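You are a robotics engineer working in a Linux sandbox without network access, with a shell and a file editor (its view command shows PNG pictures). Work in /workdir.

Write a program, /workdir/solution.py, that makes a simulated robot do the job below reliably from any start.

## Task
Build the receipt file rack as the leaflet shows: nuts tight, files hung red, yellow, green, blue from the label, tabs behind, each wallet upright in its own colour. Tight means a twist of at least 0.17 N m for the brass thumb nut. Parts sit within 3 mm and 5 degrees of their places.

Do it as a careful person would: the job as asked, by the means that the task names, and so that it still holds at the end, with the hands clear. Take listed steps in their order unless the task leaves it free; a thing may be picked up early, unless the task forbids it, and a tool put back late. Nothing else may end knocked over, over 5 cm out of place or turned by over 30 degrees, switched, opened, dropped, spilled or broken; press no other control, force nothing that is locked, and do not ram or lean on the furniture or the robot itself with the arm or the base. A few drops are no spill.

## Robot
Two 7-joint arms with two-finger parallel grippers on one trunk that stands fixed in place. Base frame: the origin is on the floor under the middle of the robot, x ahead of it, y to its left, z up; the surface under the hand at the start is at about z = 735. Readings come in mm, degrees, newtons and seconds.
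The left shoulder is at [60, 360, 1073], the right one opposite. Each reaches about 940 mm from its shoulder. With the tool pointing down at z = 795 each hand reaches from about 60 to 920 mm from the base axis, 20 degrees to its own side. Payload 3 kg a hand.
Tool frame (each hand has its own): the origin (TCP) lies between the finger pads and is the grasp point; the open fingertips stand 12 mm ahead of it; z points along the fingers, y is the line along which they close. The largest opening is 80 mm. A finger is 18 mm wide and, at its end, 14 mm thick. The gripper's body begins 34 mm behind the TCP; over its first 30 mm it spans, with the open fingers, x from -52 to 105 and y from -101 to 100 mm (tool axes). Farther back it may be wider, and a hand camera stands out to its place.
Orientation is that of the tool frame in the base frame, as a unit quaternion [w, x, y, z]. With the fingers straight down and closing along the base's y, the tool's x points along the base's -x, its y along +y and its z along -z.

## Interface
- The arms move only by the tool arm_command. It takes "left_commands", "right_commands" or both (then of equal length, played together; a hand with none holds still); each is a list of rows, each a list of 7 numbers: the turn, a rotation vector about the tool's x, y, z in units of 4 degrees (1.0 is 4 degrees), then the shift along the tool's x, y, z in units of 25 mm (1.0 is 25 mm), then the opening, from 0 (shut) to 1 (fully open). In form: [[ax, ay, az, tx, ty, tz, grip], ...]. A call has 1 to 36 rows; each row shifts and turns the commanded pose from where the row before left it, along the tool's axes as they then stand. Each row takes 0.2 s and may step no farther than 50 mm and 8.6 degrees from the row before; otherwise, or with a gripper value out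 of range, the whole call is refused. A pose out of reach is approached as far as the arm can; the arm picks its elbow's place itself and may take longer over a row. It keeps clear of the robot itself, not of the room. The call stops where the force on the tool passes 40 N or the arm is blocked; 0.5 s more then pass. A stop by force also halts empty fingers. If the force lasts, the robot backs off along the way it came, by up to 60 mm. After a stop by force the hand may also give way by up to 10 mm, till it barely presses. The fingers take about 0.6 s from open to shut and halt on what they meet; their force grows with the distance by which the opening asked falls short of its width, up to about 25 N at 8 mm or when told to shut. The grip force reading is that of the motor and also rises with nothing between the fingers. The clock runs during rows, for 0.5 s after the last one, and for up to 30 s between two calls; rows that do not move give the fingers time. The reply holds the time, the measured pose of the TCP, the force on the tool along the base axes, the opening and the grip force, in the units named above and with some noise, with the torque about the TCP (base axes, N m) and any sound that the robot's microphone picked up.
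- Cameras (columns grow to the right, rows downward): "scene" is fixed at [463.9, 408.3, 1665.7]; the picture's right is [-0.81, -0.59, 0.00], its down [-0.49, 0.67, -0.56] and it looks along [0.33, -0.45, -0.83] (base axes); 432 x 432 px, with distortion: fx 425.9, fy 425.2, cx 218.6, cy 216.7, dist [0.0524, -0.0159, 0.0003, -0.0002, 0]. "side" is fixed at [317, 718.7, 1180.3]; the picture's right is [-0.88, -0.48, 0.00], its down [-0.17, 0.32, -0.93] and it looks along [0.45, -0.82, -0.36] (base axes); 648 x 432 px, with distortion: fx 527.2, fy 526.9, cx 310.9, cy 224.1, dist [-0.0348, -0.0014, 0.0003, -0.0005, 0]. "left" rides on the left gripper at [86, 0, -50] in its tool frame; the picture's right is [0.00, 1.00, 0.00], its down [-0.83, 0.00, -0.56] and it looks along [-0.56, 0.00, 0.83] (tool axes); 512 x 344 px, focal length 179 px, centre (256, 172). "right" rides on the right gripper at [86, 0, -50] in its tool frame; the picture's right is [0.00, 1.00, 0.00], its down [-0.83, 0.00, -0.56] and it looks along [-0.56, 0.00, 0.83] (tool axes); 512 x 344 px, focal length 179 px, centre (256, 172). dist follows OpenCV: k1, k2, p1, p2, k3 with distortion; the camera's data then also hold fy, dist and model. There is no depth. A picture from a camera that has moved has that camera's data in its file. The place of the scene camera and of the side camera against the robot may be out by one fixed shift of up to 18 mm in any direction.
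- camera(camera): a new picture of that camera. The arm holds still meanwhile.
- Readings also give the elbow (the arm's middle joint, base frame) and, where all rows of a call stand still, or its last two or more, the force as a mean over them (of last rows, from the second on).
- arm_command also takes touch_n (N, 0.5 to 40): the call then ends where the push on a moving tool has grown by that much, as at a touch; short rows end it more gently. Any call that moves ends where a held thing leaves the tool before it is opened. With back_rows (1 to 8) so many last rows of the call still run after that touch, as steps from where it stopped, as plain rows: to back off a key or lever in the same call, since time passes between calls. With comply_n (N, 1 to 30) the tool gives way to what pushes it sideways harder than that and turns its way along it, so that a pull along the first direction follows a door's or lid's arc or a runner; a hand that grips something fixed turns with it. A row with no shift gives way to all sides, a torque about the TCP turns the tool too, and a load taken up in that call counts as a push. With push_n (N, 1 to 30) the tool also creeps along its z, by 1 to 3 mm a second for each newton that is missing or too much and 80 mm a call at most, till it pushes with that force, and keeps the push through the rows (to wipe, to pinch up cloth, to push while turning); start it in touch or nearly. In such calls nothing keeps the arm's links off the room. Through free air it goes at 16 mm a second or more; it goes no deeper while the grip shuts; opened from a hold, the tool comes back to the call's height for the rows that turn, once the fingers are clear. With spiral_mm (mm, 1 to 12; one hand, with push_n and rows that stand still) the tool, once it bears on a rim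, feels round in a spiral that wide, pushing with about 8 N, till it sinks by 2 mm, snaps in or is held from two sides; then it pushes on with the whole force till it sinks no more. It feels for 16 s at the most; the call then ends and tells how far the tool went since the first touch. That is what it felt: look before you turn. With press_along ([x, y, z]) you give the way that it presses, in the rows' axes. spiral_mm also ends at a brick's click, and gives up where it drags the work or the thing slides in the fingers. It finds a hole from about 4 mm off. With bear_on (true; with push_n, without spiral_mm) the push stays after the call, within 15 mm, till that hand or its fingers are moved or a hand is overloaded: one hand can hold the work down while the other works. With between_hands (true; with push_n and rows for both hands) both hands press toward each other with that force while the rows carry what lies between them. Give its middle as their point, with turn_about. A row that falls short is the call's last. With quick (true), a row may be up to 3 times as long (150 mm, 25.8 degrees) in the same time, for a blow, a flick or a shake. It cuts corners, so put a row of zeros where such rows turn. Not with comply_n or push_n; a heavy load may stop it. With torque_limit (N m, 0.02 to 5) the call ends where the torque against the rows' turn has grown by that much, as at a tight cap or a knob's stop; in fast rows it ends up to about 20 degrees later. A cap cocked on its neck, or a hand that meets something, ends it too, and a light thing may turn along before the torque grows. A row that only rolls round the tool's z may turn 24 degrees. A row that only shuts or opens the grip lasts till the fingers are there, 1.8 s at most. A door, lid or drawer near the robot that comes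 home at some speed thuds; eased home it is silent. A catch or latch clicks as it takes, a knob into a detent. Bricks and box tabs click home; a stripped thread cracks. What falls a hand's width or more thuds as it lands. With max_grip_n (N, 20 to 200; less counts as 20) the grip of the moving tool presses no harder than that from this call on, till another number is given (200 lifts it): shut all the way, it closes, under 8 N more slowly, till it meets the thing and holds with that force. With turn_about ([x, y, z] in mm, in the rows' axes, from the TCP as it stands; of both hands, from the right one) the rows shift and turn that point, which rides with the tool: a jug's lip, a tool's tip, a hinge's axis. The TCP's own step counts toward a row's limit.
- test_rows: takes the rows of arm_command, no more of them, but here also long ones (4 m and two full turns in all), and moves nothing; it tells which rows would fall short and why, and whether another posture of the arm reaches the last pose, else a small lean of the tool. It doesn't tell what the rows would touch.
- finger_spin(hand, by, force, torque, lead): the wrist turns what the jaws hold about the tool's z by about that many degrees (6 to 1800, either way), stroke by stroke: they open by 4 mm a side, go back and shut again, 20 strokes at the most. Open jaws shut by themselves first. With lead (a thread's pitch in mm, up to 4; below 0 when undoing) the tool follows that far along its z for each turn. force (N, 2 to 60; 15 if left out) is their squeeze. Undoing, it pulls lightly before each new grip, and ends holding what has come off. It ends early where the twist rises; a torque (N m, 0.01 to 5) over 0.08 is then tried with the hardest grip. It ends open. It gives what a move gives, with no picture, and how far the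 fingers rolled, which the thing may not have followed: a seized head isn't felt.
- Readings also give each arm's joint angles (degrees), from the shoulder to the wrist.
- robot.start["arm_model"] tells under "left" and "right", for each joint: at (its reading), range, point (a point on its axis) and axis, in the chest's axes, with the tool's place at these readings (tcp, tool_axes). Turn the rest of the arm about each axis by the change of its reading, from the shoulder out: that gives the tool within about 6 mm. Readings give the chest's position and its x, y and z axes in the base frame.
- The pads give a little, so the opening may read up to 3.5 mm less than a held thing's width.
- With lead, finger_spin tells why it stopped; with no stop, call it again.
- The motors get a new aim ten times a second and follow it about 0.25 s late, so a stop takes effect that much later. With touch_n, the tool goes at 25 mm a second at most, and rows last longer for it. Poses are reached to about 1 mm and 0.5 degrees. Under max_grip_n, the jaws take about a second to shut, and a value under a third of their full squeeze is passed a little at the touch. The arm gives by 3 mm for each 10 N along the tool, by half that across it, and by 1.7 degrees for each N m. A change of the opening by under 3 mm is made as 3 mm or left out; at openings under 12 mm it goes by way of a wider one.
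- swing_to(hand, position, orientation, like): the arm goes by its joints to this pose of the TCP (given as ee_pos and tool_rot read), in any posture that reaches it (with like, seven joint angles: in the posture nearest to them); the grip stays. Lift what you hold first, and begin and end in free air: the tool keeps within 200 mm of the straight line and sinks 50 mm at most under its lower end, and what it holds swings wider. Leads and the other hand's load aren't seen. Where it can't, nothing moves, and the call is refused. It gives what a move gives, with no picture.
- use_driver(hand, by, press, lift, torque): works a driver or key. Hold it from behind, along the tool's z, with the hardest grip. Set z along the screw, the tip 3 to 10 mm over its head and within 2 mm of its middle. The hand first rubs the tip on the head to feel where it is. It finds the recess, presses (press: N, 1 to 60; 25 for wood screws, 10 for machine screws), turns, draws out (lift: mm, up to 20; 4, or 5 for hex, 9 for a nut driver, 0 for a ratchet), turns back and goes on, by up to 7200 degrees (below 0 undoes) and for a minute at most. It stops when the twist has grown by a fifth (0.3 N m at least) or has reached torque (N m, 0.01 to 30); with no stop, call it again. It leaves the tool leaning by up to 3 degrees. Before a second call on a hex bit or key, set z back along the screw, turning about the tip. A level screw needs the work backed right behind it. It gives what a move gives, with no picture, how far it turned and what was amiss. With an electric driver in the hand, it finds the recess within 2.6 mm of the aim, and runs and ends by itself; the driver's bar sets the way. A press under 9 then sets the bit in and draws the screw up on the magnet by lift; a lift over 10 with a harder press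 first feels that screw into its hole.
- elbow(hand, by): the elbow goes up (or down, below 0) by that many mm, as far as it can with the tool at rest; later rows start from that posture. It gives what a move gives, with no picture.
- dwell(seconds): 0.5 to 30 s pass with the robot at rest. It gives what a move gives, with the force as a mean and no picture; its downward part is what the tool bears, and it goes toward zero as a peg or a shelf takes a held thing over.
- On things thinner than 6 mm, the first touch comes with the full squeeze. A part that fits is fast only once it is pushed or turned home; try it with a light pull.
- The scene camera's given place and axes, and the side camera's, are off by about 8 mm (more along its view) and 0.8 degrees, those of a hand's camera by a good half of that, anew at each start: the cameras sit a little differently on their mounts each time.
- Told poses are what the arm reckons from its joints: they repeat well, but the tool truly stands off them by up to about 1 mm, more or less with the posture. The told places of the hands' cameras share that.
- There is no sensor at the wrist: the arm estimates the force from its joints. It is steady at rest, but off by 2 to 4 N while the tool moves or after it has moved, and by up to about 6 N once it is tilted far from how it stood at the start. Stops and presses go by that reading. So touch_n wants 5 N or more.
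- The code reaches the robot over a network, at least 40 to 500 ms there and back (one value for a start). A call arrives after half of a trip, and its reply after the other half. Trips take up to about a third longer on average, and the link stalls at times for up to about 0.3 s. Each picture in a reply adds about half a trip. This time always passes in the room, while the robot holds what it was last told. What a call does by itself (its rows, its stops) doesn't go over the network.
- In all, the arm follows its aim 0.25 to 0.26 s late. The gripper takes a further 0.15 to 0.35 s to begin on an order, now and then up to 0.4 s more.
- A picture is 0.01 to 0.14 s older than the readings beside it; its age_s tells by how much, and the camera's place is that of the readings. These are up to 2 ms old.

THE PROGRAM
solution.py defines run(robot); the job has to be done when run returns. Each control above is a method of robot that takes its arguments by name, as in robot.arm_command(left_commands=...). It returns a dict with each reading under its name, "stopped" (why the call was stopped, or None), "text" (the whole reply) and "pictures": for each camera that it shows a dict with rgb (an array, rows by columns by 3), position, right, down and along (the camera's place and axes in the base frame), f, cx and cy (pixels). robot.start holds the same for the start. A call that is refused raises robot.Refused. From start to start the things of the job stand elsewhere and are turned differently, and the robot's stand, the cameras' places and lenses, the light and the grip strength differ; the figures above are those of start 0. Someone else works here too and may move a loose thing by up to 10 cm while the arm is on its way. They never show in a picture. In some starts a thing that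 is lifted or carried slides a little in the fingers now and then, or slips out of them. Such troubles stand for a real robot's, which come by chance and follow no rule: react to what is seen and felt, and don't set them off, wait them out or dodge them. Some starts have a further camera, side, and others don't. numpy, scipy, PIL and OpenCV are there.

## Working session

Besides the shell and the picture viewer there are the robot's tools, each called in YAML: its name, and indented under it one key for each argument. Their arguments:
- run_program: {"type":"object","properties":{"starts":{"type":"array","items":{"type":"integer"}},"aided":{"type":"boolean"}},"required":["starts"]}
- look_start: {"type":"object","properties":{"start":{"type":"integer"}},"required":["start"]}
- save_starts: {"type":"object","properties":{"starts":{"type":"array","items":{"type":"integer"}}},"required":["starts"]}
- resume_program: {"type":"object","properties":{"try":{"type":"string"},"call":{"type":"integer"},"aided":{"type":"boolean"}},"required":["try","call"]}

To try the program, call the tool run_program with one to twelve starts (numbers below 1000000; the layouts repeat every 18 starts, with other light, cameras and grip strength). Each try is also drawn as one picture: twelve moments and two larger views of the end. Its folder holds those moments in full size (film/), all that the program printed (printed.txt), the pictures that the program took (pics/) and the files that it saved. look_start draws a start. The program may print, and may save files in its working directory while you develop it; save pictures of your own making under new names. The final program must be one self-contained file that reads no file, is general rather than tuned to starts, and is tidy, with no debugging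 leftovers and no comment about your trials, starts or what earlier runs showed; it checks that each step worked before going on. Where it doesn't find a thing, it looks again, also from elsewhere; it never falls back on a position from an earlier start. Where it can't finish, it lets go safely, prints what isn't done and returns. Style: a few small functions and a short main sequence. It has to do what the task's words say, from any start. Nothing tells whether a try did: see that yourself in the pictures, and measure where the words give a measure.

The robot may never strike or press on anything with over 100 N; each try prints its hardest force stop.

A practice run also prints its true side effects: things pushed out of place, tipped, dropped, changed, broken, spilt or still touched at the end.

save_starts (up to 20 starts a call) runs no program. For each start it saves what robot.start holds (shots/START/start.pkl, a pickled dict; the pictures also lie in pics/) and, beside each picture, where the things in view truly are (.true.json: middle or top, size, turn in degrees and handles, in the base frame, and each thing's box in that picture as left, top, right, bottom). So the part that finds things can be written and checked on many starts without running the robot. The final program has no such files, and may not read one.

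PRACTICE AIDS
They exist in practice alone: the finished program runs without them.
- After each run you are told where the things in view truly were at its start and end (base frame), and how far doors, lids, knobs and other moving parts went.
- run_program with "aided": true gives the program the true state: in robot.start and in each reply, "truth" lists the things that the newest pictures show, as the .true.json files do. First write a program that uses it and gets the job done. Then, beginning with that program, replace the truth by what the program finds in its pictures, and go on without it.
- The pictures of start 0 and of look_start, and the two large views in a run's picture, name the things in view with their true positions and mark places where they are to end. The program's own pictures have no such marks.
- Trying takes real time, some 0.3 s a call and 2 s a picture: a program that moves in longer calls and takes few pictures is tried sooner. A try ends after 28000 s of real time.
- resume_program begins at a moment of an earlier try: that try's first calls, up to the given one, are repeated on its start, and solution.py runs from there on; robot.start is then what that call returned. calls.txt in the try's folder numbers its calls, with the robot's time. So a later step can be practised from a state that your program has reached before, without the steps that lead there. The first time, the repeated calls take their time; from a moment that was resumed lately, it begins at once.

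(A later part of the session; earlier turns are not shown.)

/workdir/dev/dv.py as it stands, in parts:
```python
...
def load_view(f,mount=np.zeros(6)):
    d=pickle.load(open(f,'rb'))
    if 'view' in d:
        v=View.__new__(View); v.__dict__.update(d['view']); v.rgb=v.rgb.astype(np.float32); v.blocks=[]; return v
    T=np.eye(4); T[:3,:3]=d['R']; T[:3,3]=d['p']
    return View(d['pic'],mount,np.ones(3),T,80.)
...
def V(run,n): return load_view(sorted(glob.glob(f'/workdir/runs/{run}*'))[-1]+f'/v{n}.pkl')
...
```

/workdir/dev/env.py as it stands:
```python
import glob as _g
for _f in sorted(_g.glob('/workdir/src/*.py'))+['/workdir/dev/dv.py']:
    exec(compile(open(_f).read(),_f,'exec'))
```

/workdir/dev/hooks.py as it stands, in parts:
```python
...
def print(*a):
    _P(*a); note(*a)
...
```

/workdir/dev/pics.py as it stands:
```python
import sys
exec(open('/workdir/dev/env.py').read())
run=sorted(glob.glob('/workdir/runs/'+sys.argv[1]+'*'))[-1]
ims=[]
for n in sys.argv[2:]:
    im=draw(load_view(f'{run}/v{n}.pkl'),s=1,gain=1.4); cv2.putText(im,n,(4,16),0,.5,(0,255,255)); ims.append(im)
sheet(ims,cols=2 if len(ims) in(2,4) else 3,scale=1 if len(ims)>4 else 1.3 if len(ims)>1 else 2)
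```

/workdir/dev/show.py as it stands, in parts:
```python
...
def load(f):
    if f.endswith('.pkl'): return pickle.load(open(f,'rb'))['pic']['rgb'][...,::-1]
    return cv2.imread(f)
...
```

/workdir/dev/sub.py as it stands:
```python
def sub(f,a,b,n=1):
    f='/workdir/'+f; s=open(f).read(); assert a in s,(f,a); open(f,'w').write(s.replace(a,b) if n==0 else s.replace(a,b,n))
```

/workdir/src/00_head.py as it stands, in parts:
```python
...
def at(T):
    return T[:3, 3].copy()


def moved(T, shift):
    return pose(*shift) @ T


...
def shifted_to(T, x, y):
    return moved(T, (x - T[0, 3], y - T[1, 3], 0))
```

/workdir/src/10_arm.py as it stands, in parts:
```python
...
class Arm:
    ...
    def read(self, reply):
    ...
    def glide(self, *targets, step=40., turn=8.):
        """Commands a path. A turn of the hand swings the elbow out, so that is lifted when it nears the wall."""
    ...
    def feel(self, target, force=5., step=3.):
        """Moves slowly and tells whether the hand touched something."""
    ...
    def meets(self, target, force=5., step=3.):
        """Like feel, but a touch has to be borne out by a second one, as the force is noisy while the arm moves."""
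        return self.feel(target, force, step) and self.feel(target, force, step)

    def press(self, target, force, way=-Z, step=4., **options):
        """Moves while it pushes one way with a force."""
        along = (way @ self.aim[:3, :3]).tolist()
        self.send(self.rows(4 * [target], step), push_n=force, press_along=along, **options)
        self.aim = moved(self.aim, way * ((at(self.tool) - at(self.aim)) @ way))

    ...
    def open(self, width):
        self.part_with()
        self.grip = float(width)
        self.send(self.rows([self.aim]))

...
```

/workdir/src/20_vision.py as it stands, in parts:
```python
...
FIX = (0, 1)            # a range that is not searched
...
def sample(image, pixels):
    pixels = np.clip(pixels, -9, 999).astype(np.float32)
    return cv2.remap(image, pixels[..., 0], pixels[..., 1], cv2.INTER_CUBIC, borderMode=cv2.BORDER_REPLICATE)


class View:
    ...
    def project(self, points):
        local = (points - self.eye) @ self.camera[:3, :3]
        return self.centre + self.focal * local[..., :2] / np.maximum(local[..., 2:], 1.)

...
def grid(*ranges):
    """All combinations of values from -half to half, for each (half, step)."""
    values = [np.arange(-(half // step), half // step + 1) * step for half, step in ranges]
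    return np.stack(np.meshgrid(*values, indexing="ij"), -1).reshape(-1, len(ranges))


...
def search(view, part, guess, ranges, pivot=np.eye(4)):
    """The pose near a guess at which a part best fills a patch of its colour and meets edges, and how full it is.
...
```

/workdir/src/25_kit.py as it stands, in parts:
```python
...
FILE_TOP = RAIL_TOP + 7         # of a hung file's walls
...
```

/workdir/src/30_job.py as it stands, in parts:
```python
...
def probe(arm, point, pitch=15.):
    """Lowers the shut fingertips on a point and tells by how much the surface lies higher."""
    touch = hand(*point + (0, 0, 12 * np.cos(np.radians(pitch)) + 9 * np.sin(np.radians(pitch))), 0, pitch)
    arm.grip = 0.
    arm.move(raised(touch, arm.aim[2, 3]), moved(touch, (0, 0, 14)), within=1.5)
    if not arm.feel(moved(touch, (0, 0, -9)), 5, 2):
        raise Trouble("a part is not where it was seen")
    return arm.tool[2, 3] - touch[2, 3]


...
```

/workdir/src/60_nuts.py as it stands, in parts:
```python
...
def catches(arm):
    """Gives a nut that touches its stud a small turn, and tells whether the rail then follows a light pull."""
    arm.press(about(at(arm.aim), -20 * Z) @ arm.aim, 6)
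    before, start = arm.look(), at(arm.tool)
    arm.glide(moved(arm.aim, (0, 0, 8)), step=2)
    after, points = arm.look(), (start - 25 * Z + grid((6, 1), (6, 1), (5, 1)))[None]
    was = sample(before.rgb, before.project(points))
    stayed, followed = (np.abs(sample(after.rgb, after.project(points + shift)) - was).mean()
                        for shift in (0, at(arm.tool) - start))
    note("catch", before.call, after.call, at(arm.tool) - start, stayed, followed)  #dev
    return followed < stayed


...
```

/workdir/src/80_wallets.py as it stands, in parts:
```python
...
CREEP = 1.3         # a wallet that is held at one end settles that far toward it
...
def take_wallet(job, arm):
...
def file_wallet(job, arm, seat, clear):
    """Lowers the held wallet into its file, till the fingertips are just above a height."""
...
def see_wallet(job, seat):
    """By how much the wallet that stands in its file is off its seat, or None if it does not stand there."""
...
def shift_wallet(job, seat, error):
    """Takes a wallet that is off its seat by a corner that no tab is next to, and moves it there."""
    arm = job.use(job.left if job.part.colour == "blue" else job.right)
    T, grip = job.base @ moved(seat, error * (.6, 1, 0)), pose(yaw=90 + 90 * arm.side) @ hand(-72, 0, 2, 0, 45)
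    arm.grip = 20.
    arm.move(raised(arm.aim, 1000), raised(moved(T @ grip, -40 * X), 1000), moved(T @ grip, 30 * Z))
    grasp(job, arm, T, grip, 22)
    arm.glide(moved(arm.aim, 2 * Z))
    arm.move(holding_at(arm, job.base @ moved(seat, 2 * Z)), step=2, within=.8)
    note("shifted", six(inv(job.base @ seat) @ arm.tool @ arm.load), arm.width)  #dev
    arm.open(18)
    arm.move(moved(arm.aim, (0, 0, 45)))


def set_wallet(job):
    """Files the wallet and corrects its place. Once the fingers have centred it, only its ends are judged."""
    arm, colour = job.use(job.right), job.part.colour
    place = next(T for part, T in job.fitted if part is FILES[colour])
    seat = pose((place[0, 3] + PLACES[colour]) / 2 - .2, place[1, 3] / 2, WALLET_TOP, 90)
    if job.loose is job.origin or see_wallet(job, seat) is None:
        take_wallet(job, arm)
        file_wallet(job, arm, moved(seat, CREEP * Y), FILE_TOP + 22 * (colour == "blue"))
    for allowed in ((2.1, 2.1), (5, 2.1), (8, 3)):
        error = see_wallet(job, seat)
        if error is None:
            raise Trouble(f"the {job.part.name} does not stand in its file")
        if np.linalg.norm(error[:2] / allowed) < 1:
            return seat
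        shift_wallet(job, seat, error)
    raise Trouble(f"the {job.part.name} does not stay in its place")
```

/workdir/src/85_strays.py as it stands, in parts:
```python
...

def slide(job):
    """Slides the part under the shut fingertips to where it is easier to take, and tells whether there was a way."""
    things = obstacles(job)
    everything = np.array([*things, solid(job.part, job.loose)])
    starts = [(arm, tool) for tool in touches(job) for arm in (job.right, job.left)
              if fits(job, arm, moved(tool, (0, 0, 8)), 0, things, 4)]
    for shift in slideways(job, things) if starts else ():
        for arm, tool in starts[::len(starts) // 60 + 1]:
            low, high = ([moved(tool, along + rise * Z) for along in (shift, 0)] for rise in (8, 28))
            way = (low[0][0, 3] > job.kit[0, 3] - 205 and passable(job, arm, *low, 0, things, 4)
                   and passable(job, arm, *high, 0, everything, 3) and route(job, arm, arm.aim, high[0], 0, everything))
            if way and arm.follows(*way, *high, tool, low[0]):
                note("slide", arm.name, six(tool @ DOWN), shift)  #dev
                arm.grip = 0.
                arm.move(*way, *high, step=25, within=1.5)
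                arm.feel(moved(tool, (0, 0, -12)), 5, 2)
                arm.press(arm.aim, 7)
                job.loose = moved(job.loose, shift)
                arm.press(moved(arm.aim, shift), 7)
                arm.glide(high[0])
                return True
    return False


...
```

```bash
cd /workdir; cat > /tmp/catch_eval.py <<'E'
exec(open('/workdir/dev/env.py').read())
import re,glob,os,pickle
ev=[]
for f in sorted(glob.glob('runs/0[678]*/log.txt')):
    L=open(f).read().split('\n'); d=os.path.dirname(f)
    for i,l in enumerate(L):
        m=re.search(r'catch (\d+) (\d+) \[(.*?)\] ([\d.]+) ([\d.]+)',l)
        if m and os.path.exists(f'{d}/v{m[1]}.pkl'):
            ok=None
            for k in L[i+1:i+30]:
                mm=re.search(r'\] nut \d+ \[.*\] ([\d.]+) ([\d.]+)',k)
                if mm: ok=float(mm[1])>.6;break
                if 'catch' in k or 'nut:' in k: ok=False;break
            ev.append((d,int(m[1]),int(m[2]),float(m[5])/float(m[4]),ok))
print(len(ev))
res=[]
for d,a,b,r,ok in ev:
    A,B=load_view(f'{d}/v{a}.pkl'),load_view(f'{d}/v{b}.pkl')
    start=at(A.tool); up=at(B.tool)-start
    points=(start-25*Z+grid((6,1),(6,1),(5,1)))[None]
    was=sample(A.rgb,A.project(points))
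    def diff(s): return np.abs(sample(B.rgb,B.project(points+s))-was).mean()
    sw=grid(FIX,(3,.5),FIX)
    st=min(diff(s) for s in sw); fo=min(diff(s+up) for s in sw)
    sw2=grid((2,1),(3,.5),FIX)
    # best rise share
    zs=np.linspace(0,1,6)
    prof=[min(diff(s+z*up) for s in sw) for z in zs]
    res.append((fo/st,r,ok,d,a,zs[np.argmin(prof)],up[2]))
res.sort()
for x in res:
    if .6<x[0]<1.5 or (x[0]<1)!=x[2]: print('%.2f %.2f'%x[:2],x[2:5],'%.1f %.1f'%x[5:])
print(np.histogram([x[0] for x in res if x[2]],bins=np.arange(0,3,.1))[0])
print(np.histogram([x[0] for x in res if not x[2]],bins=np.arange(0,5,.1))[0])
pickle.dump(ev,open('/tmp/ev.pkl','wb'))
E
time python3 /tmp/catch_eval.py
```

```text
341
0.60 0.60 (True, 'runs/072_start141', 426) 1.0 3.4
0.60 0.59 (True, 'runs/080_start159', 306) 1.0 3.8
0.61 0.60 (True, 'runs/062_start109', 482) 1.0 2.5
0.61 0.59 (True, 'runs/068_start115', 384) 1.0 4.9
0.61 0.58 (True, 'runs/079_start146', 421) 1.0 2.3
0.61 0.63 (True, 'runs/080_start157', 297) 1.0 3.5
0.61 0.64 (True, 'runs/062_start106', 316) 1.0 5.8
0.62 0.62 (True, 'runs/072_start140', 625) 1.0 3.4
0.62 0.63 (True, 'runs/080_start160', 611) 1.0 3.8
0.63 0.63 (True, 'runs/072_start139', 604) 1.0 3.6
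0.63 0.54 (True, 'runs/062_start107', 310) 1.0 3.7
0.63 0.62 (True, 'runs/062_start111', 649) 1.0 4.2
0.63 0.63 (True, 'runs/068_start117', 384) 1.0 2.7
0.63 0.67 (True, 'runs/079_start155', 683) 1.0 4.1
0.63 0.62 (True, 'runs/062_start109', 395) 1.0 3.0
0.64 0.58 (True, 'runs/072_start134', 306) 1.0 4.1
0.64 0.71 (True, 'runs/068_start114', 722) 1.0 3.5
0.64 0.61 (True, 'runs/062_start105', 594) 1.0 6.1
0.64 0.64 (True, 'runs/068_start112', 530) 1.0 5.3
0.66 0.66 (True, 'runs/068_start118', 319) 1.0 5.4
0.66 0.67 (True, 'runs/069_start122', 622) 1.0 4.5
0.66 0.64 (True, 'runs/079_start156', 611) 1.0 4.6
0.66 0.65 (True, 'runs/062_start106', 600) 1.0 3.6
0.66 0.65 (True, 'runs/079_start153', 419) 1.0 3.5
0.66 0.79 (True, 'runs/069_start128', 654) 1.0 3.3
0.67 0.70 (True, 'runs/062_start108', 695) 1.0 3.5
0.67 0.77 (True, 'runs/069_start130', 595) 1.0 3.3
0.67 0.66 (True, 'runs/072_start135', 582) 1.0 3.4
0.67 0.66 (True, 'runs/069_start114', 590) 1.0 3.4
0.67 0.69 (True, 'runs/068_start119', 944) 1.0 4.0
0.67 0.67 (True, 'runs/069_start115', 830) 1.0 2.9
0.67 0.70 (True, 'runs/079_start155', 478) 1.0 2.6
0.68 0.68 (True, 'runs/062_start111', 338) 1.0 5.1
0.68 0.68 (True, 'runs/069_start131', 701) 1.0 2.7
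0.68 0.69 (True, 'runs/079_start151', 679) 1.0 3.6
0.68 0.68 (True, 'runs/080_start167', 385) 1.0 4.4
0.68 0.72 (True, 'runs/068_start115', 604) 1.0 2.1
0.68 0.68 (True, 'runs/068_start112', 311) 1.0 3.1
0.69 0.71 (True, 'runs/080_start158', 362) 0.8 3.9
0.69 0.68 (True, 'runs/069_start128', 973) 1.0 4.9
0.69 0.79 (True, 'runs/062_start107', 389) 1.0 4.2
0.69 0.69 (True, 'runs/068_start116', 319) 1.0 2.6
0.69 0.68 (True, 'runs/080_start161', 644) 1.0 4.2
0.69 0.69 (True, 'runs/068_start113', 402) 1.0 5.7
0.70 0.69 (True, 'runs/072_start138', 688) 0.8 4.0
0.70 0.72 (True, 'runs/062_start109', 608) 1.0 3.3
0.70 0.85 (True, 'runs/079_start150', 581) 1.0 5.3
0.70 0.69 (True, 'runs/062_start103', 635) 1.0 3.6
0.70 0.65 (True, 'runs/079_start152', 296) 1.0 5.0
0.71 0.73 (True, 'runs/068_start116', 648) 0.8 4.2
0.71 0.68 (True, 'runs/072_start142', 378) 1.0 5.3
0.71 0.81 (True, 'runs/062_start102', 776) 0.8 4.4
0.72 0.62 (True, 'runs/069_start128', 526) 1.0 2.7
0.72 0.71 (True, 'runs/080_start159', 393) 1.0 3.5
0.72 0.75 (True, 'runs/069_start129', 630) 1.0 3.6
0.72 0.76 (True, 'runs/080_start157', 556) 1.0 3.9
0.72 0.70 (True, 'runs/080_start167', 607) 1.0 5.9
0.72 0.66 (True, 'runs/080_start162', 296) 1.0 2.5
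0.72 0.72 (True, 'runs/079_start145', 348) 1.0 2.6
0.73 0.73 (True, 'runs/072_start134', 685) 1.0 3.0
0.73 0.69 (True, 'runs/072_start138', 414) 1.0 3.5
0.74 0.74 (True, 'runs/062_start110', 800) 1.0 4.8
0.75 0.68 (True, 'runs/062_start103', 343) 1.0 2.4
0.76 0.75 (True, 'runs/069_start126', 435) 1.0 4.4
0.77 0.77 (True, 'runs/079_start154', 419) 1.0 4.3
0.77 0.75 (True, 'runs/068_start122', 408) 1.0 3.7
0.77 0.77 (True, 'runs/079_start146', 741) 1.0 2.5
0.77 0.75 (True, 'runs/072_start144', 588) 1.0 3.5
0.78 0.78 (True, 'runs/069_start124', 407) 1.0 3.5
0.79 0.78 (True, 'runs/072_start137', 478) 1.0 4.5
0.80 0.78 (True, 'runs/079_start148', 386) 1.0 3.8
0.80 0.78 (True, 'runs/079_start155', 555) 1.0 2.8
0.82 0.60 (True, 'runs/069_start126', 302) 1.0 3.7
0.83 0.81 (True, 'runs/062_start102', 420) 1.0 2.0
0.83 0.83 (True, 'runs/069_start132', 391) 1.0 3.9
0.83 0.89 (True, 'runs/069_start124', 597) 1.0 2.8
0.89 0.89 (True, 'runs/068_start119', 483) 1.0 5.2
0.91 0.88 (True, 'runs/069_start131', 381) 1.0 3.3
0.92 0.93 (True, 'runs/072_start135', 390) 1.0 4.7
0.96 1.17 (False, 'runs/069_start130', 585) 0.8 4.1
0.97 1.00 (True, 'runs/072_start140', 443) 1.0 4.4
0.98 1.00 (True, 'runs/069_start115', 577) 0.8 4.7
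0.98 0.98 (True, 'runs/080_start160', 431) 0.8 4.0
1.00 1.36 (False, 'runs/069_start115', 527) 0.0 5.1
1.06 1.16 (False, 'runs/062_start104', 414) 0.0 3.9
1.06 1.07 (False, 'runs/069_start125', 412) 0.0 4.5
1.07 0.79 (True, 'runs/079_start151', 423) 0.0 5.5
1.09 1.23 (False, 'runs/062_start109', 385) 0.0 4.9
1.09 1.02 (False, 'runs/069_start124', 397) 0.8 5.2
1.11 1.21 (False, 'runs/069_start115', 557) 0.0 4.7
1.11 1.34 (False, 'runs/069_start115', 567) 0.0 5.2
1.13 1.10 (False, 'runs/069_start125', 392) 0.0 4.6
1.14 0.90 (False, 'runs/080_start162', 404) 0.0 5.1
1.15 1.24 (False, 'runs/062_start101', 405) 0.0 4.4
1.16 1.15 (False, 'runs/080_start161', 310) 0.0 5.2
1.20 1.17 (False, 'runs/068_start123', 384) 0.0 5.3
1.24 1.12 (False, 'runs/068_start112', 395) 0.0 4.4
1.25 1.54 (False, 'runs/062_start100', 394) 0.0 5.4
1.27 1.23 (False, 'runs/069_start125', 402) 0.0 5.6
1.27 1.18 (False, 'runs/072_start143', 313) 0.0 4.8
1.27 1.22 (False, 'runs/068_start123', 394) 0.0 5.3
1.28 1.13 (False, 'runs/080_start162', 394) 0.0 4.1
1.32 1.80 (False, 'runs/062_start100', 408) 0.0 5.0
1.34 1.36 (False, 'runs/062_start104', 404) 0.0 4.0
1.36 1.44 (False, 'runs/069_start115', 537) 0.0 5.1
1.38 1.44 (False, 'runs/062_start107', 596) 0.0 5.9
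1.41 1.80 (False, 'runs/068_start119', 563) 0.0 5.5
1.41 1.50 (False, 'runs/062_start107', 610) 0.0 6.4
1.45 1.82 (False, 'runs/068_start119', 576) 0.0 5.5
1.50 1.28 (False, 'runs/072_start144', 399) 0.0 3.7
[ 0  0 23 38 68 63 48 23  6  5  1  0  0  0  0  0  0  0  0  0  0  0  0  0  0  0  0  0  0]
[0 0 0 0 0 0 0 0 0 1 5 7 6 4 4 2 1 3 3 3 3 4 0 3 4 1 1 1 0 0 0 1 2 1 0 0 4 0 0 0 0 1 0 0 0 0 1 0 0]
real	0m5.466s
user	0m4.950s
sys	0m0.483s
```

```bash
cd /workdir; cat > /tmp/catch_eval2.py <<'E'
exec(open('/workdir/dev/env.py').read())
import pickle,itertools
ev=pickle.load(open('/tmp/ev.pkl','rb'))
D=[(load_view(f'{d}/v{a}.pkl'),load_view(f'{d}/v{b}.pkl'),ok if not (d.endswith('162') and a==404) else False,d,a) for d,a,b,r,ok in ev]
out=[]
for dz,hx,hy,hz,xo,sway,p in itertools.product((18,21,25,28),(3,6),(3,4.5,6),(2,5),(0,-5),(0,2),(1,)):
    rs=[]
    for A,B,ok,d,a in D:
        start=at(A.tool); up=at(B.tool)-start
        points=(start-dz*Z+xo*X+grid((hx,1.5),(hy,.75),(hz,1)))[None]
        was=sample(A.rgb,A.project(points))
        sw=grid(FIX,(sway,1),FIX)
        st,fo=((np.abs(sample(B.rgb,B.project(points+s+sw[:,None]))-was)**p).mean((1,2)).min() for s in (0,up))
        rs.append(np.log(fo/st))
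    rs=np.array(rs); ok=np.array([x[2] for x in D],bool)
    t,f=np.sort(rs[ok]),np.sort(rs[~ok])
    out.append((f[2]-t[-3],(dz,hx,hy,hz,xo,sway,p),np.exp(t[-5:]).round(2),np.exp(f[:5]).round(2),np.exp(np.median(t)).round(2),np.exp(np.median(f)).round(2)))
out.sort(key=lambda x:-x[0])
for o in out[:15]: print('%.2f'%o[0],*o[1:])
E
time python3 /tmp/catch_eval2.py
```

```text
0.18 (25, 6, 4.5, 5, 0, 0, 1) [0.89 0.9  0.92 0.93 1.15] [0.88 1.01 1.1  1.12 1.13] 0.5 1.86
0.13 (25, 3, 6, 5, 0, 0, 1) [0.91 0.94 0.94 1.01 1.04] [0.95 1.07 1.08 1.09 1.11] 0.51 1.82
0.11 (25, 3, 4.5, 5, -5, 0, 1) [1.   1.   1.01 1.05 1.23] [0.98 1.11 1.14 1.14 1.23] 0.56 1.88
0.11 (25, 6, 4.5, 5, -5, 0, 1) [0.93 0.93 1.01 1.07 1.22] [0.98 1.08 1.13 1.15 1.21] 0.55 1.93
0.11 (25, 3, 3, 5, 0, 0, 1) [0.86 0.87 0.9  0.96 1.43] [0.87 1.   1.   1.01 1.04] 0.47 1.85
0.11 (28, 6, 4.5, 5, 0, 0, 1) [1.03 1.04 1.06 1.08 1.27] [0.95 1.15 1.18 1.2  1.2 ] 0.59 2.09
0.11 (25, 6, 4.5, 5, 0, 2, 1) [0.9  0.91 0.92 1.08 1.15] [0.91 1.01 1.03 1.05 1.05] 0.51 1.79
0.10 (25, 3, 4.5, 5, -5, 2, 1) [0.96 1.01 1.01 1.23 1.25] [1.04 1.09 1.12 1.15 1.16] 0.59 1.8
0.10 (25, 6, 3, 5, 0, 0, 1) [0.88 0.89 0.9  0.94 1.42] [0.86 0.98 1.   1.01 1.1 ] 0.49 1.86
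0.10 (25, 3, 4.5, 5, 0, 0, 1) [0.88 0.89 0.95 0.97 1.12] [0.9  1.02 1.05 1.13 1.14] 0.49 1.85
0.10 (25, 6, 6, 5, 0, 0, 1) [0.9  0.93 0.98 0.98 0.99] [0.91 1.06 1.07 1.11 1.11] 0.51 1.79
0.09 (28, 6, 6, 5, 0, 0, 1) [1.06 1.06 1.1  1.11 1.15] [0.98 1.19 1.19 1.2  1.2 ] 0.6 1.97
0.09 (28, 3, 4.5, 5, 0, 0, 1) [1.05 1.05 1.08 1.13 1.31] [0.94 1.17 1.18 1.2  1.21] 0.59 2.03
0.08 (25, 6, 6, 5, 0, 2, 1) [0.92 0.96 0.96 0.98 1.07] [0.99 1.04 1.05 1.06 1.09] 0.52 1.78
0.07 (28, 3, 6, 5, 0, 0, 1) [1.09 1.09 1.11 1.15 1.25] [0.98 1.17 1.19 1.19 1.2 ] 0.61 1.98
real	0m25.881s
user	0m24.643s
sys	0m1.372s
```

```bash
cd /workdir; awk '/^\[89[0-9]\]|^\[9[0-3][0-9]\]/' runs/080_start157/log.txt | cut -c1-200 | grep -v "swing\|test 7\|REPORT\|TRUTH" | head -40; grep -h "filed\|shifted" runs/080_start1{53,58,59,60,61,63}/log.txt | cut -c1-120
```

```text
[891] sight yellow wallet 891 [-0.16  0.15 -0.7   0.01 -0.01  0.07] 0.84
[893]   r 8 touch_n=5 at [ 760.    -99.86 1034.44] err [0.03 0.66 0.68] [-0.   0.1 -0.1] f [-1.1 -1.7 -1.9] t [-0.04  0.18 -0.04] w 10.8 
[894]   r 8 touch_n=5 at [760.   -99.56 999.64] err [-0.02  0.97  0.92] [-0.   0.1 -0.1] f [-1.4 -0.9 -0.9] t [-0.01  0.06 -0.02] w 10.8 
[895]   r 7 touch_n=5 at [759.9  -99.46 964.44] err [-0.07  1.08  0.75] [-0.   0.1 -0.1] f [-1.  -1.4 -1. ] t [-0.07  0.18  0.13] w 10.8 
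[896]   r 7 touch_n=5 at [760.   -99.56 932.24] err [-0.02  0.98  0.65] [-0.   0.1 -0.1] f [-0.3 -0.3 -0.3] t [-0.18  0.24  0.13] w 10.8 
[898] wallet [ 0.29  0.95 12.86  0.46  0.32 -0.24]
[904] filed 904 1.0 [3.88 0.35 0.  ] 0.81
[907]   r 5 touch_n=5 at [ 759.3  -109.16  944.14] err [ 0.46 -0.48 12.1 ] [ 0.1 -0.1  0.1] f [-1.2 -1.7 -0.6] t [0.02 0.15 0.01] w 20.8 row 4 (right hand): TOUCH; the commanded pose now lies on th
[908]   r 3 touch_n=5 at [ 758.5  -108.36  944.24] err [-0.32  0.33 12.19] [ 0.  -0.1  0.1] f [-0.5 -1.4 -0.3] t [0.02 0.23 0.03] w 20.8 row 3 (right hand): TOUCH; the commanded pose now lies on th
[908] the yellow wallet: the fingers came down on the yellow wallet
[908]   where grasp:658 <- shift_wallet:1432 <- set_wallet:1454 <- attempt:1900
[924] match yellow wallet [918, 921, 924] [756.33 -37.14 872.92  91.18   0.16  10.05] 0.5 0.22 0.2
[927] filed 927 1.0 [4.44 0.29 0.  ] 0.94
[930] filed 930 1.0 [4.31 0.31 0.  ] 0.97
[933] elbow [327.1, -359.9, 1261.0] [-7.5, 41.3, 24.8, 86.7, 37.0, 51.6, -101.7] [ 759.4  -109.06  954.54] bow: [327.1, -359.9, 1261.0]
[934]   r 5 touch_n=5 at [ 759.6  -109.06  944.44] err [ 0.56 -0.39 12.45] [ 0.1  0.3 -0.3] f [-0.4 -0.8 -0.1] t [-0.13  0.18  0.17] w 20.1 row 4 (right hand): TOUCH; the commanded pose now lies on th
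[935]   r 3 touch_n=5 at [ 759.9  -109.26  944.44] err [ 0.85 -0.59 12.45] [ 0.1  0.3 -0.3] f [-1.1 -2.2 -1.1] t [0.06 0.16 0.04] w 20.1 row 3 (right hand): TOUCH; the commanded pose now lies on th
[935] the yellow wallet: the fingers came down on the yellow wallet
[935]   where grasp:658 <- shift_wallet:1432 <- set_wallet:1454 <- attempt:1900
[845] filed 845 1.0 [1.54 0.36 0.  ] 0.83
[875] filed 875 1.0 [1.36 0.55 0.  ] 0.98
[910] filed 910 0.98 [ 1.06 -4.7   0.  ] 0.96
[919] shifted [ 0.35  0.06  2.89  0.04 -0.08  0.  ] 10.6
[926] filed 926 1.0 [-0.26  0.12  0.  ] 0.92
[957] filed 957 1.0 [ 2.57 -0.55  0.  ] 0.97
[964] shifted [ 0.34  0.26  2.12  0.04  0.08 -0.  ] 10.6
[971] filed 971 1.0 [-0.22 -0.05  0.  ] 1.0
[934] filed 934 1.0 [1.16 3.7  0.  ] 0.75
[941] shifted [-0.38  0.13  1.53  0.17  0.    0.19] 10.5
[947] filed 947 1.0 [-1.43  0.08  0.  ] 0.88
[978] filed 978 1.0 [ 1.15 -0.48  0.  ] 1.0
[1012] filed 1012 0.67 [-2.72  2.59  0.  ] 0.85
[1021] shifted [-0.24 -0.12  1.59 -0.03  0.03  0.08] 10.5
[1028] filed 1028 1.0 [-1.31  0.45  0.  ] 0.79
[1061] filed 1061 1.0 [ 0.33 -0.86  0.  ] 0.97
[877] filed 877 1.0 [ 0.24 -0.7   0.  ] 0.79
[908] filed 908 1.0 [ 0.11 -0.49  0.  ] 0.92
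[941] filed 941 1.0 [ 1.71 -3.51  0.  ] 0.91
[950] shifted [-0.58 -0.27  1.94 -0.1  -0.   -0.17] 10.6
[958] filed 958 0.92 [ 0.85 -0.59  0.  ] 1.0
[992] filed 992 1.0 [ 4.05 -1.1   0.  ] 0.9
[999] shifted [-0.43  0.1   1.79 -0.12  0.05 -0.08] 10.6
[1006] filed 1006 1.0 [ 1.86 -1.22  0.  ] 1.0
[854] filed 854 0.99 [-0.54  0.16  0.  ] 0.81
[884] filed 884 1.0 [-3.51  0.33  0.  ] 0.92
[895] shifted [ 0.4  -0.35  1.97 -0.21  0.18  0.14] 10.6
[901] filed 901 1.0 [-1.18  1.3   0.  ] 0.83
[935] filed 935 1.0 [ 0.7  -0.06  0.  ] 0.74
[968] filed 968 1.0 [-0.45  0.02  0.  ] 1.0
[906] filed 906 1.0 [ 0.76 -0.3   0.  ] 0.85
[935] filed 935 1.0 [-3.24  0.51  0.  ] 0.96
[945] shifted [-0.21 -0.24  1.41 -0.12 -0.28  0.06] 10.8
[951] filed 951 1.0 [-1.12 -0.17  0.  ] 1.0
[985] filed 985 1.0 [0.49 0.07 0.  ] 0.98
[1015] filed 1015 1.0 [-0.07 -3.22  0.  ] 1.0
[1021] shifted [ 0.34  0.28  1.83 -0.1  -0.1  -0.12] 10.8
[1027] filed 1027 1.0 [-0.61 -0.38  0.  ] 1.0
[793] filed 793 1.0 [1.13 0.01 0.  ] 0.88
[823] filed 823 1.0 [0.36 0.38 0.  ] 1.0
[857] filed 857 1.0 [-1.26 -3.1   0.  ] 0.72
[866] shifted [ 0.09  0.35  1.18 -0.15  0.1   0.14] 10.5
[873] filed 873 1.0 [ 2.2 -1.2  0. ] 0.79
[904] filed 904 1.0 [0.02 3.79 0.  ] 0.78
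[911] shifted [ 0.18  0.44  2.49  0.06 -0.1  -0.06] 10.5
[918] filed 918 1.0 [0.93 1.15 0.  ] 1.0
```

```bash
cd /workdir; tail -n 25 runs/080_start157/log.txt | cut -c1-900; python3 dev/pics.py 080_start157 904 918 921 924 927 930
```

```text
[1060] match yellow wallet [1054, 1057, 1060] [ 562.92 -414.77  921.25   89.53    3.32    8.65] 0.5 0.12 0.84
[1060] the yellow wallet: the yellow wallet is nowhere in sight
[1060]   where recover:1848 <- attempt:1899
[1060] REPORT left [ 480.  350. 1040.   -0.   -0.    0.] False
[1060] REPORT right [ 779. -334. 1024.    0.   -0.   -0.] False
[1061] TRUTH []
[1065] swing right [ 0.3  -0.16 -0.16] 0.11 [0.7, -20.0, 0.3, 144.7, 0.1, 55.3, 0.9]
[1074] match yellow wallet [1068, 1071, 1074] [756.16 -37.34 869.49  89.01   0.38  10.34] 0.5 0.22 0.19
[1077] filed 1077 1.0 [4.37 0.3  0.  ] 0.94
[1080] filed 1080 1.0 [3.95 0.86 0.  ] 0.94
[1083]   r 5 touch_n=5 at [ 759.3  -108.86  944.14] err [ 0.44 -0.7  12.09] [ 0.  -0.2 -0.3] f [ 0.3 -2.3 -0.3] t [0.03 0.17 0.12] w 20.1 row 4 (right hand): TOUCH; the commanded pose now lies on th
[1084]   r 3 touch_n=5 at [ 759.2  -108.56  943.94] err [ 0.34 -0.39 11.89] [ 0.1 -0.4 -0.4] f [-0.4 -0.5 -0.1] t [-0.12  0.13  0.01] w 19.8 row 3 (right hand): TOUCH; the commanded pose now lies on th
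[1084] the yellow wallet: the fingers came down on the yellow wallet
[1084]   where grasp:658 <- shift_wallet:1432 <- set_wallet:1454 <- attempt:1900
[1084] REPORT left [ 480.  350. 1040.   -0.   -0.    0.] False
[1084] REPORT right [ 759. -109.  944.   90.   45.   -1.] False
[1085] TRUTH []
[1085] NOT DONE the yellow wallet
[1089] elbow [273.9, -327.0, 1318.0] [5.8, 26.9, 7.6, 97.2, 45.8, 48.6, -95.9] [ 738.4  -130.86 1006.84] bow: [273.9, -327.0, 1318.0]
right hand out of reach, approached as far as the arm can: row 1
chest position: [-0.0, 0.0, 1073.0]
chest axes: [[1.0, 0.0, 0.0], [0.0, 1.0, -0.0001], [0.0, 0.0001, 1.0]]
[1092] swing right [ 0.2  -0.26 -0.06] 0.26 [0.2, -20.0, 0.7, 144.8, 0.5, 55.3, 0.8]
[1093] == checkpoint 22 call 1093 t 1806.1
[1096] == checkpoint end call 1096 t 1808.8
```

View /workdir/v/a.png

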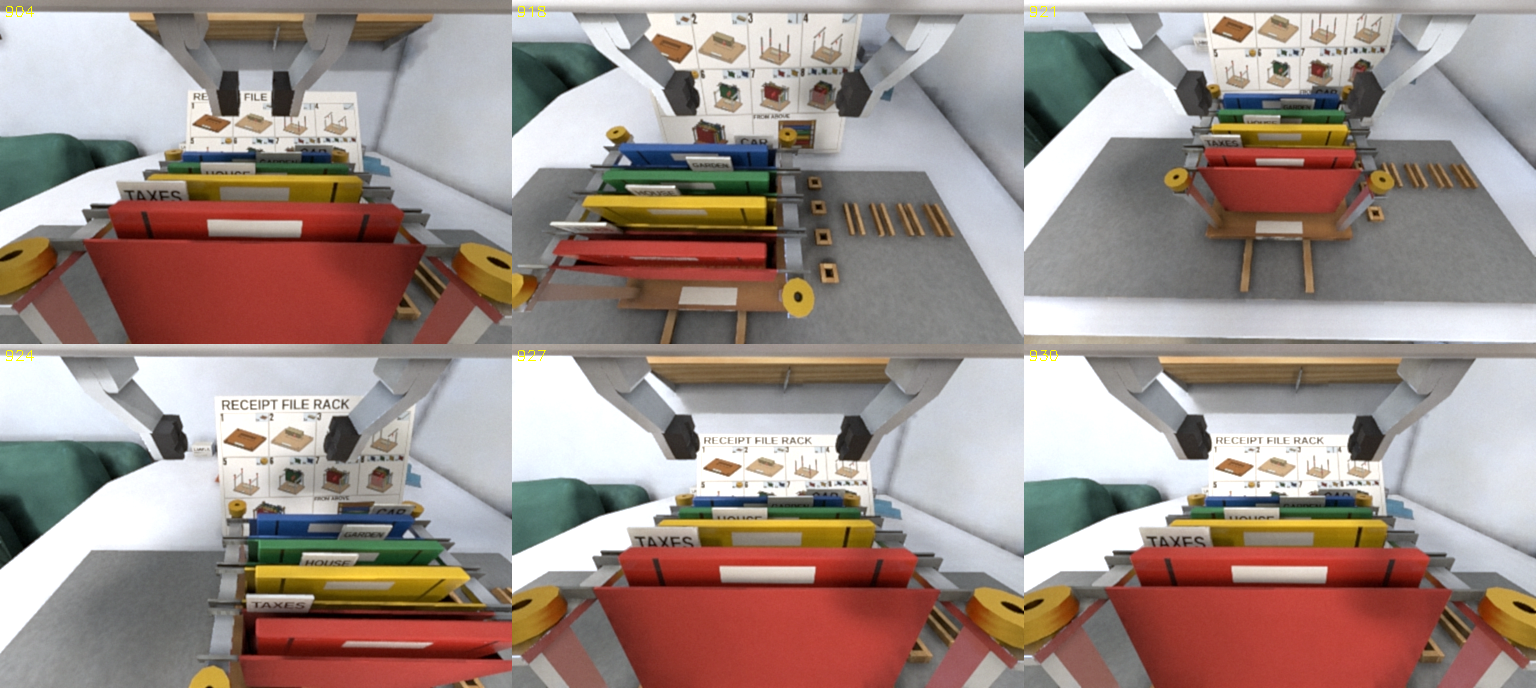

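```bash
cd /workdir; cp -r src /tmp/src_bak_1545; python3 - <<'E'
exec(open('/workdir/dev/sub.py').read())
sub('src/30_job.py','if not arm.feel(moved(touch, (0, 0, -9)), 5, 2):','if not arm.meets(moved(touch, (0, 0, -9)), 5, 2):')
sub('src/60_nuts.py','grid((6, 1), (6, 1), (5, 1)))[None]','grid((6, 1.5), (4.5, .75), (5, 1)))[None]')
sub('src/60_nuts.py','return followed < stayed','return followed < .95 * stayed')
sub('src/80_wallets.py','job.base @ moved(seat, error * (.6, 1, 0)), pose','job.base @ moved(seat, error), pose')
sub('src/80_wallets.py','''    if job.loose is job.origin or see_wallet(job, seat) is None:
        take_wallet(job, arm)
        file_wallet(job, arm, moved(seat, CREEP * Y), FILE_TOP + 22 * (colour == "blue"))
    for allowed in ((2.1, 2.1), (5, 2.1), (8, 3)):
''','''    limits = [(2.1, 2.1), (5, 2.1), (8, 3)]
    if job.loose is job.origin or see_wallet(job, seat) is None:
        take_wallet(job, arm)
        file_wallet(job, arm, moved(seat, CREEP * Y), FILE_TOP + 22 * (colour == "blue"))
    else:
        del limits[0]
    for allowed in limits:
''')
sub('src/85_strays.py','''                arm.feel(moved(tool, (0, 0, -12)), 5, 2)
                arm.press(arm.aim, 7)
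                job.loose = moved(job.loose, shift)
                arm.press(moved(arm.aim, shift), 7)
                arm.glide(high[0])
                return True
''','''                arm.meets(moved(tool, (0, 0, -12)), 5, 2)
                rub(job, arm, shift)
                arm.glide(shifted_to(high[0], *at(arm.aim)[:2]), high[0])
                return True
''')
sub('src/85_strays.py','''def slide(job):
''','''def rub(job, arm, shift):
    """Pushes on the part and takes it along, but only while the fingertips stay up on it."""
    arm.press(arm.aim, 7)
    height, count = arm.tool[2, 3], int(np.linalg.norm(shift) / 20) + 1
    for _ in range(count):
        job.loose = moved(job.loose, shift / count)
        arm.press(moved(arm.aim, shift / count), 7)
        if arm.tool[2, 3] < height - 12:
            return


def slide(job):
''')
E
cat > /tmp/c3.py <<'E'
exec(open('/workdir/dev/env.py').read())
A,B=V('080_start162',404),V('080_start162',407)
start=at(A.tool); up=at(B.tool)-start
points=(start-25*Z+grid((6,1.5),(4.5,.75),(5,1)))[None]
was=sample(A.rgb,A.project(points))
print([np.abs(sample(B.rgb,B.project(points+s))-was).mean() for s in (0,up)])
E
python3 /tmp/c3.py; grep -n "def fit" -A32 src/20_vision.py; grep -h "] slide" -A4 runs/0[67]*/log.txt | grep -E "slide|push_n=7" | cut -c1-130 | tail -60
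```

```text
[np.float32(28.238274), np.float32(24.791634)]
147:def fit(views, model, doubt, spans=(5, 3, 2)):
148-    """Fits the numbers x of model(x, view) -> edges, which lie within about doubt of zero.
149-
150-    Returns x and the share of the visible edge samples that the pictures bear out.
151-    """
152-    x, doubt = np.zeros(len(doubt)), vec(*doubt)
153-    for span in spans:
154-        marks = [find_edges(view, model(x, view), span) for view in views]
155-
156-        def misses(x):
157-            pixels = [view.project(model(x, view)[:, :3]) for view in views]
158-            return np.concatenate([(np.sum(normal * p, 1) - place)[found]
159-                                   for p, (normal, place, found) in zip(pixels, marks)])
160-
161-        miss = misses(x)
162-        slope = np.column_stack([(misses(x + d) - miss) / .02 for d in .02 * np.eye(len(x))])
163-        step = np.zeros(len(x))
164-        for scale in span * vec(1, .5, .3, .2, .2, .2):
165-            weighted = slope.T / (1 + ((miss + slope @ step) / scale) ** 2) ** 2
166-            step = -np.linalg.solve(weighted @ slope + np.diag(.25 / doubt ** 2),
167-                                    weighted @ miss + .25 * x / doubt ** 2)
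168-        x = x + step
169-    visible = sum(view.shows(model(x, view)[:, :3]).sum() for view in views)
170-    return x, np.sum(np.abs(misses(x)) < .8) / max(visible, 12)
171-
172-
173-def prism(footprint, height):
174-    """The top and the bottom corners of a part whose origin is the middle of its top."""
175-    return np.array([[(x, y, z) for x, y in footprint] for z in (0, -height)], float)
176-
177-
178-def box(length, width, height):
179-    return prism([(i * length / 2, j * width / 2) for i, j in ((1, 1), (-1, 1), (-1, -1), (1, -1))], height)
[1172] slide left [591.03 224.09 787.7    0.    -0.     0.  ] [  7.5  -12.99   0.  ]
[1175]   l 4 push_n=7 at [592.1  223.5  786.27] err [ 1.07 -0.58 -1.1 ] [-0.  -0.3 -0.1] f [1.9 0.2 4.9] t [0.05 0.08 0.1 ] w 0.0 
[1176]   l 7 push_n=7 at [598.7  211.1  785.87] err [ 0.17  0.02 -0.4 ] [ 0.1 -0.1 -0.1] f [1.3 2.8 7.7] t [-0.06  0.3   0.16] w 0
[1190] slide left [590.59 212.02 787.94   0.    -0.     0.  ] [ 7.5  12.99  0.  ]
[1193]   l 4 push_n=7 at [591.1  210.9  785.97] err [ 0.51 -1.13 -0.4 ] [-0.1 -0.2  0. ] f [ 2.2 -0.1  6.9] t [0.07 0.23 0.03] w 0
[1194]   l 7 push_n=7 at [598.7  223.   785.87] err [ 0.61 -2.03 -0.1 ] [-0.1 -0.1 -0.1] f [-0.4 -3.4  5.7] t [0.   0.28 0.09] w 0
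[1208] slide left [591.07 223.62 788.12   0.    -0.     0.  ] [  7.5  -12.99   0.  ]
[1212]   l 4 push_n=7 at [592.4  223.9  786.17] err [ 1.32  0.29 -1.  ] [-0.  -0.2  0.4] f [ 3.6 -0.4  6.2] t [0.18 0.2  0.04] w 0
[1213]   l 7 push_n=7 at [599.1  211.8  785.87] err [ 0.52  1.19 -0.3 ] [-0.  -0.1  0.4] f [1.9 1.3 7. ] t [0.18 0.39 0.02] w 0.0 
[1226] slide left [591.49 212.24 788.23   0.    -0.     0.  ] [ 7.5  12.99  0.  ]
[1229]   l 4 push_n=7 at [591.6  212.6  786.27] err [ 0.12  0.35 -1.  ] [ 0.1 -0.3 -0.2] f [ 2.5 -2.6  5.5] t [0.14 0.15 0.  ] w 0
[1230]   l 7 push_n=7 at [598.3  224.6  786.07] err [-0.68 -0.65 -0.2 ] [ 0.1 -0.2 -0.2] f [-0.3 -5.2  7. ] t [0.27 0.2  0.02] w 0
[1244] slide left [591.79 223.03 788.2    0.    -0.     0.  ] [  7.5  -12.99   0.  ]
[1248]   l 4 push_n=7 at [592.6  223.4  786.07] err [ 0.8   0.38 -0.4 ] [ 0.3 -0.4  0.4] f [ 1.3 -1.6  6.5] t [0.05 0.15 0.08] w 0
[1249]   l 7 push_n=7 at [600.   211.2  785.97] err [ 0.71  1.18 -0.1 ] [ 0.5 -0.2  0.5] f [0.3 2.1 6.6] t [-0.02  0.17  0.02] w 0
[1263] slide left [591.9  211.56 788.23   0.    -0.     0.  ] [ 7.5  12.99  0.  ]
[1266]   l 4 push_n=7 at [591.9  213.2  787.87] err [ 0.01  1.65 -2.  ] [ 0.   0.1 -0. ] f [ 2.9 -0.9  4.2] t [0.03 0.16 0.11] w 0
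[1267]   l 7 push_n=7 at [599.   225.2  785.97] err [-0.39  0.64 -1.9 ] [ 0.   0.1 -0.1] f [-0.2 -3.1  6.4] t [-0.05  0.13 -0.07] 
[1281] slide left [590.28 220.24 787.51   0.    -0.     0.  ] [  7.5  -12.99   0.  ]
[1285]   l 4 push_n=7 at [590.9  220.8  786.57] err [ 0.62  0.57 -3.  ] [ 0.  -0.1  0.1] f [ 1.2 -1.5  2.6] t [0.06 0.01 0.02] w 0
[1286]   l 7 push_n=7 at [598.8  208.4  785.97] err [ 1.01  1.17 -0.6 ] [ 0.1 -0.1  0.1] f [2.4 1.6 5.8] t [0.06 0.15 0.  ] w 0.0 
[1300] slide left [589.7  209.24 787.67   0.    -0.     0.  ] [10.61 10.61  0.  ]
[1304]   l 4 push_n=7 at [591.2  208.3  786.17] err [ 1.5  -0.93 -3.5 ] [-0.  -0.5  0.2] f [3.2 0.  3.8] t [-0.2   0.17  0.03] w 0
[1305]   l 7 push_n=7 at [600.6  217.6  785.77] err [ 0.3  -2.23 -0.4 ] [-0.  -0.2  0.2] f [-1.2 -3.5  7.9] t [0.17 0.22 0.09] w 0
[1337] slide left [592.17 217.28 788.14   0.    -0.     0.  ] [ 7.5  12.99  0.  ]
[1340]   l 4 push_n=7 at [593.1  217.4  785.87] err [ 0.94  0.13 -3.5 ] [ 0.2 -0.2  0.1] f [ 3.3 -0.3  3.9] t [ 0.08  0.26 -0.01] 
[1341]   l 7 push_n=7 at [600.4  229.7  785.87] err [ 0.73 -0.57 -0.  ] [ 0.1 -0.2  0. ] f [ 0.9 -5.1  6.7] t [ 0.15  0.17 -0.09] 
[1355] slide left [590.92 228.98 788.06   0.    -0.     0.  ] [  7.5  -12.99   0.  ]
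[1359]   l 4 push_n=7 at [591.5  229.   786.17] err [ 0.58  0.01 -0.7 ] [-0.1 -0.3  0.4] f [ 2.6 -0.8  6.4] t [ 0.2   0.05 -0.01] 
[1360]   l 7 push_n=7 at [598.1  217.3  786.07] err [-0.31  1.31 -0.1 ] [ 0.  -0.1  0.4] f [-0.7  1.8  6.5] t [0.02 0.05 0.03] w 0
[1373] slide left [591.24 218.22 787.69   0.    -0.     0.  ] [ 7.5  12.99  0.  ]
[1376]   l 4 push_n=7 at [591.2  218.7  786.47] err [-0.05  0.47 -2.4 ] [ 0.1 -0.1 -0.5] f [ 1.6 -0.4  4.8] t [0.13 0.06 0.04] w 0
[1377]   l 7 push_n=7 at [598.1  231.2  785.97] err [-0.65 -0.03 -0.5 ] [ 0.  -0.  -0.5] f [ 0.3 -4.4  7.5] t [0.1  0.11 0.03] w 0
[1391] slide left [589.88 229.62 787.79   0.    -0.     0.  ] [  7.5  -12.99   0.  ]
[1394]   l 4 push_n=7 at [590.5  229.2  786.07] err [ 0.63 -0.42 -0.6 ] [ 0.  -0.3  0.1] f [ 1.3 -1.   6.6] t [ 0.17  0.11 -0.05] 
[1395]   l 7 push_n=7 at [597.4  216.8  785.97] err [ 0.03  0.18 -0.1 ] [ 0.  -0.2  0.1] f [1.2 3.2 7.6] t [-0.11  0.24  0.08] w 0
[1409] slide left [590.52 217.78 787.94   0.    -0.     0.  ] [ 7.5  12.99  0.  ]
[1413]   l 4 push_n=7 at [591.8  218.3  785.87] err [ 1.29  0.52 -0.5 ] [-0.  -0.2  0. ] f [0.4 0.3 6.6] t [ 0.11  0.12 -0.06] w 0
[1414]   l 7 push_n=7 at [599.   230.7  786.07] err [ 0.99 -0.08  0.2 ] [-0.  -0.2 -0.1] f [ 1.  -3.8  5.2] t [0.13 0.09 0.05] w 0
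[1427] slide left [590.97 229.23 788.49   0.    -0.     0.  ] [  7.5  -12.99   0.  ]
[1430]   l 4 push_n=7 at [592.   229.7  786.47] err [ 1.04  0.46 -2.7 ] [ 0.1 -0.3  0.1] f [ 2.8 -1.5  6.2] t [0.06 0.07 0.07] w 0
[1431]   l 7 push_n=7 at [599.   217.3  785.87] err [ 0.54  1.06 -0.6 ] [ 0.2 -0.2  0.1] f [0.4 2.2 6.3] t [-0.03  0.13  0.  ] w 0
[1444] slide left [591.68 218.37 788.37   0.    -0.     0.  ] [ 7.5  12.99  0.  ]
[1448]   l 4 push_n=7 at [592.5  218.   786.07] err [ 0.81 -0.38 -3.7 ] [-0.2 -0.1 -0.2] f [ 1.7 -0.5  4.7] t [0.05 0.28 0.05] w 0
[1449]   l 7 push_n=7 at [600.2  229.8  785.97] err [ 1.01 -1.58 -0.1 ] [-0.3 -0.1 -0.2] f [-0.7 -5.7  6.2] t [0.33 0.11 0.08] w 0
[1463] slide left [592.46 229.16 788.49   0.    -0.     0.  ] [  7.5  -12.99   0.  ]
[1467]   l 4 push_n=7 at [592.8  229.7  803.37] err [ 0.3   0.51 -8.7 ] [ 0.2 -0.   0.1] f [ 2.6 -0.8  1.5] t [0.08 0.24 0.06] w 0
[1468]   l 7 push_n=7 at [600.2  216.7  790.17] err [  0.2    0.51 -13.19] [ 0.2 -0.1  0.1] f [ 2.4 -1.8  3. ] t [0.11 0.14 0.04] 
[979] slide right [ 808.94 -513.51  768.17    0.     -0.      0.  ] [-197.28  197.28    0.  ]
[982]   r 4 push_n=7 at [ 809.24 -514.72  771.01] err [ 0.28 -1.21 -0.2 ] [0.1 0.1 0.2] f [-1.   0.7  7.7] t [0.34 0.1  0.12] w 0.
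[985]   r 73 push_n=7 at [ 612.74 -316.82  767.31] err [ 1.1  -0.59 -3.68] [ 0.1  0.  -0. ] f [ 1.1 -1.3  5.8] t [0.38 0.03 0.15] 
[876] slide left [677.06 331.06 785.79   0.    -0.     0.  ] [ -73.5  -127.31    0.  ]
[879]   l 4 push_n=7 at [677.4  331.1  785.87] err [ 0.34  0.03 -0.4 ] [ 0.2 -0.1 -0.2] f [ 0.9 -0.4  5.8] t [-0.07  0.11  0.1 ] w
[881]   l 40 push_n=7 at [603.4  204.7  785.97] err [-0.18  0.94  0.09] [ 0.2  0.  -0.2] f [2.2 3.2 5.9] t [-0.06  0.11  0.09] w 0
[920] slide right [ 811.57 -317.47  783.26    0.     -0.      0.  ] [-199.95   53.58    0.  ]
[924]   r 4 push_n=7 at [ 812.4  -317.15  778.85] err [ 0.82  0.31 -0.1 ] [-0.1 -0.2  0.1] f [-6.  -0.2  7.7] t [ 0.33 -0.46  0.22
[926]   r 55 push_n=7 at [ 614.2  -264.35  766.85] err [  2.52  -0.48 -12.03] [-0.1 -0.5  0.1] f [ 0.3 -2.6  7. ] t [ 0.25 -0.25  
[362] slide right [612.3   15.31 766.52   0.    -0.     0.  ] [15.  0.  0.]
[366]   r 4 push_n=7 at [612.17  15.68 769.89] err [-0.12  0.39 -0.1 ] [0.1 0.1 0.1] f [-1.5 -2.6  7.8] t [0.15 0.22 0.2 ] w 0.0 
[367]   r 7 push_n=7 at [626.77  15.68 769.69] err [-0.52  0.38 -0.2 ] [ 0.1  0.1 -0. ] f [-2.3 -1.4  6.3] t [0.1  0.27 0.11] w 0.
```

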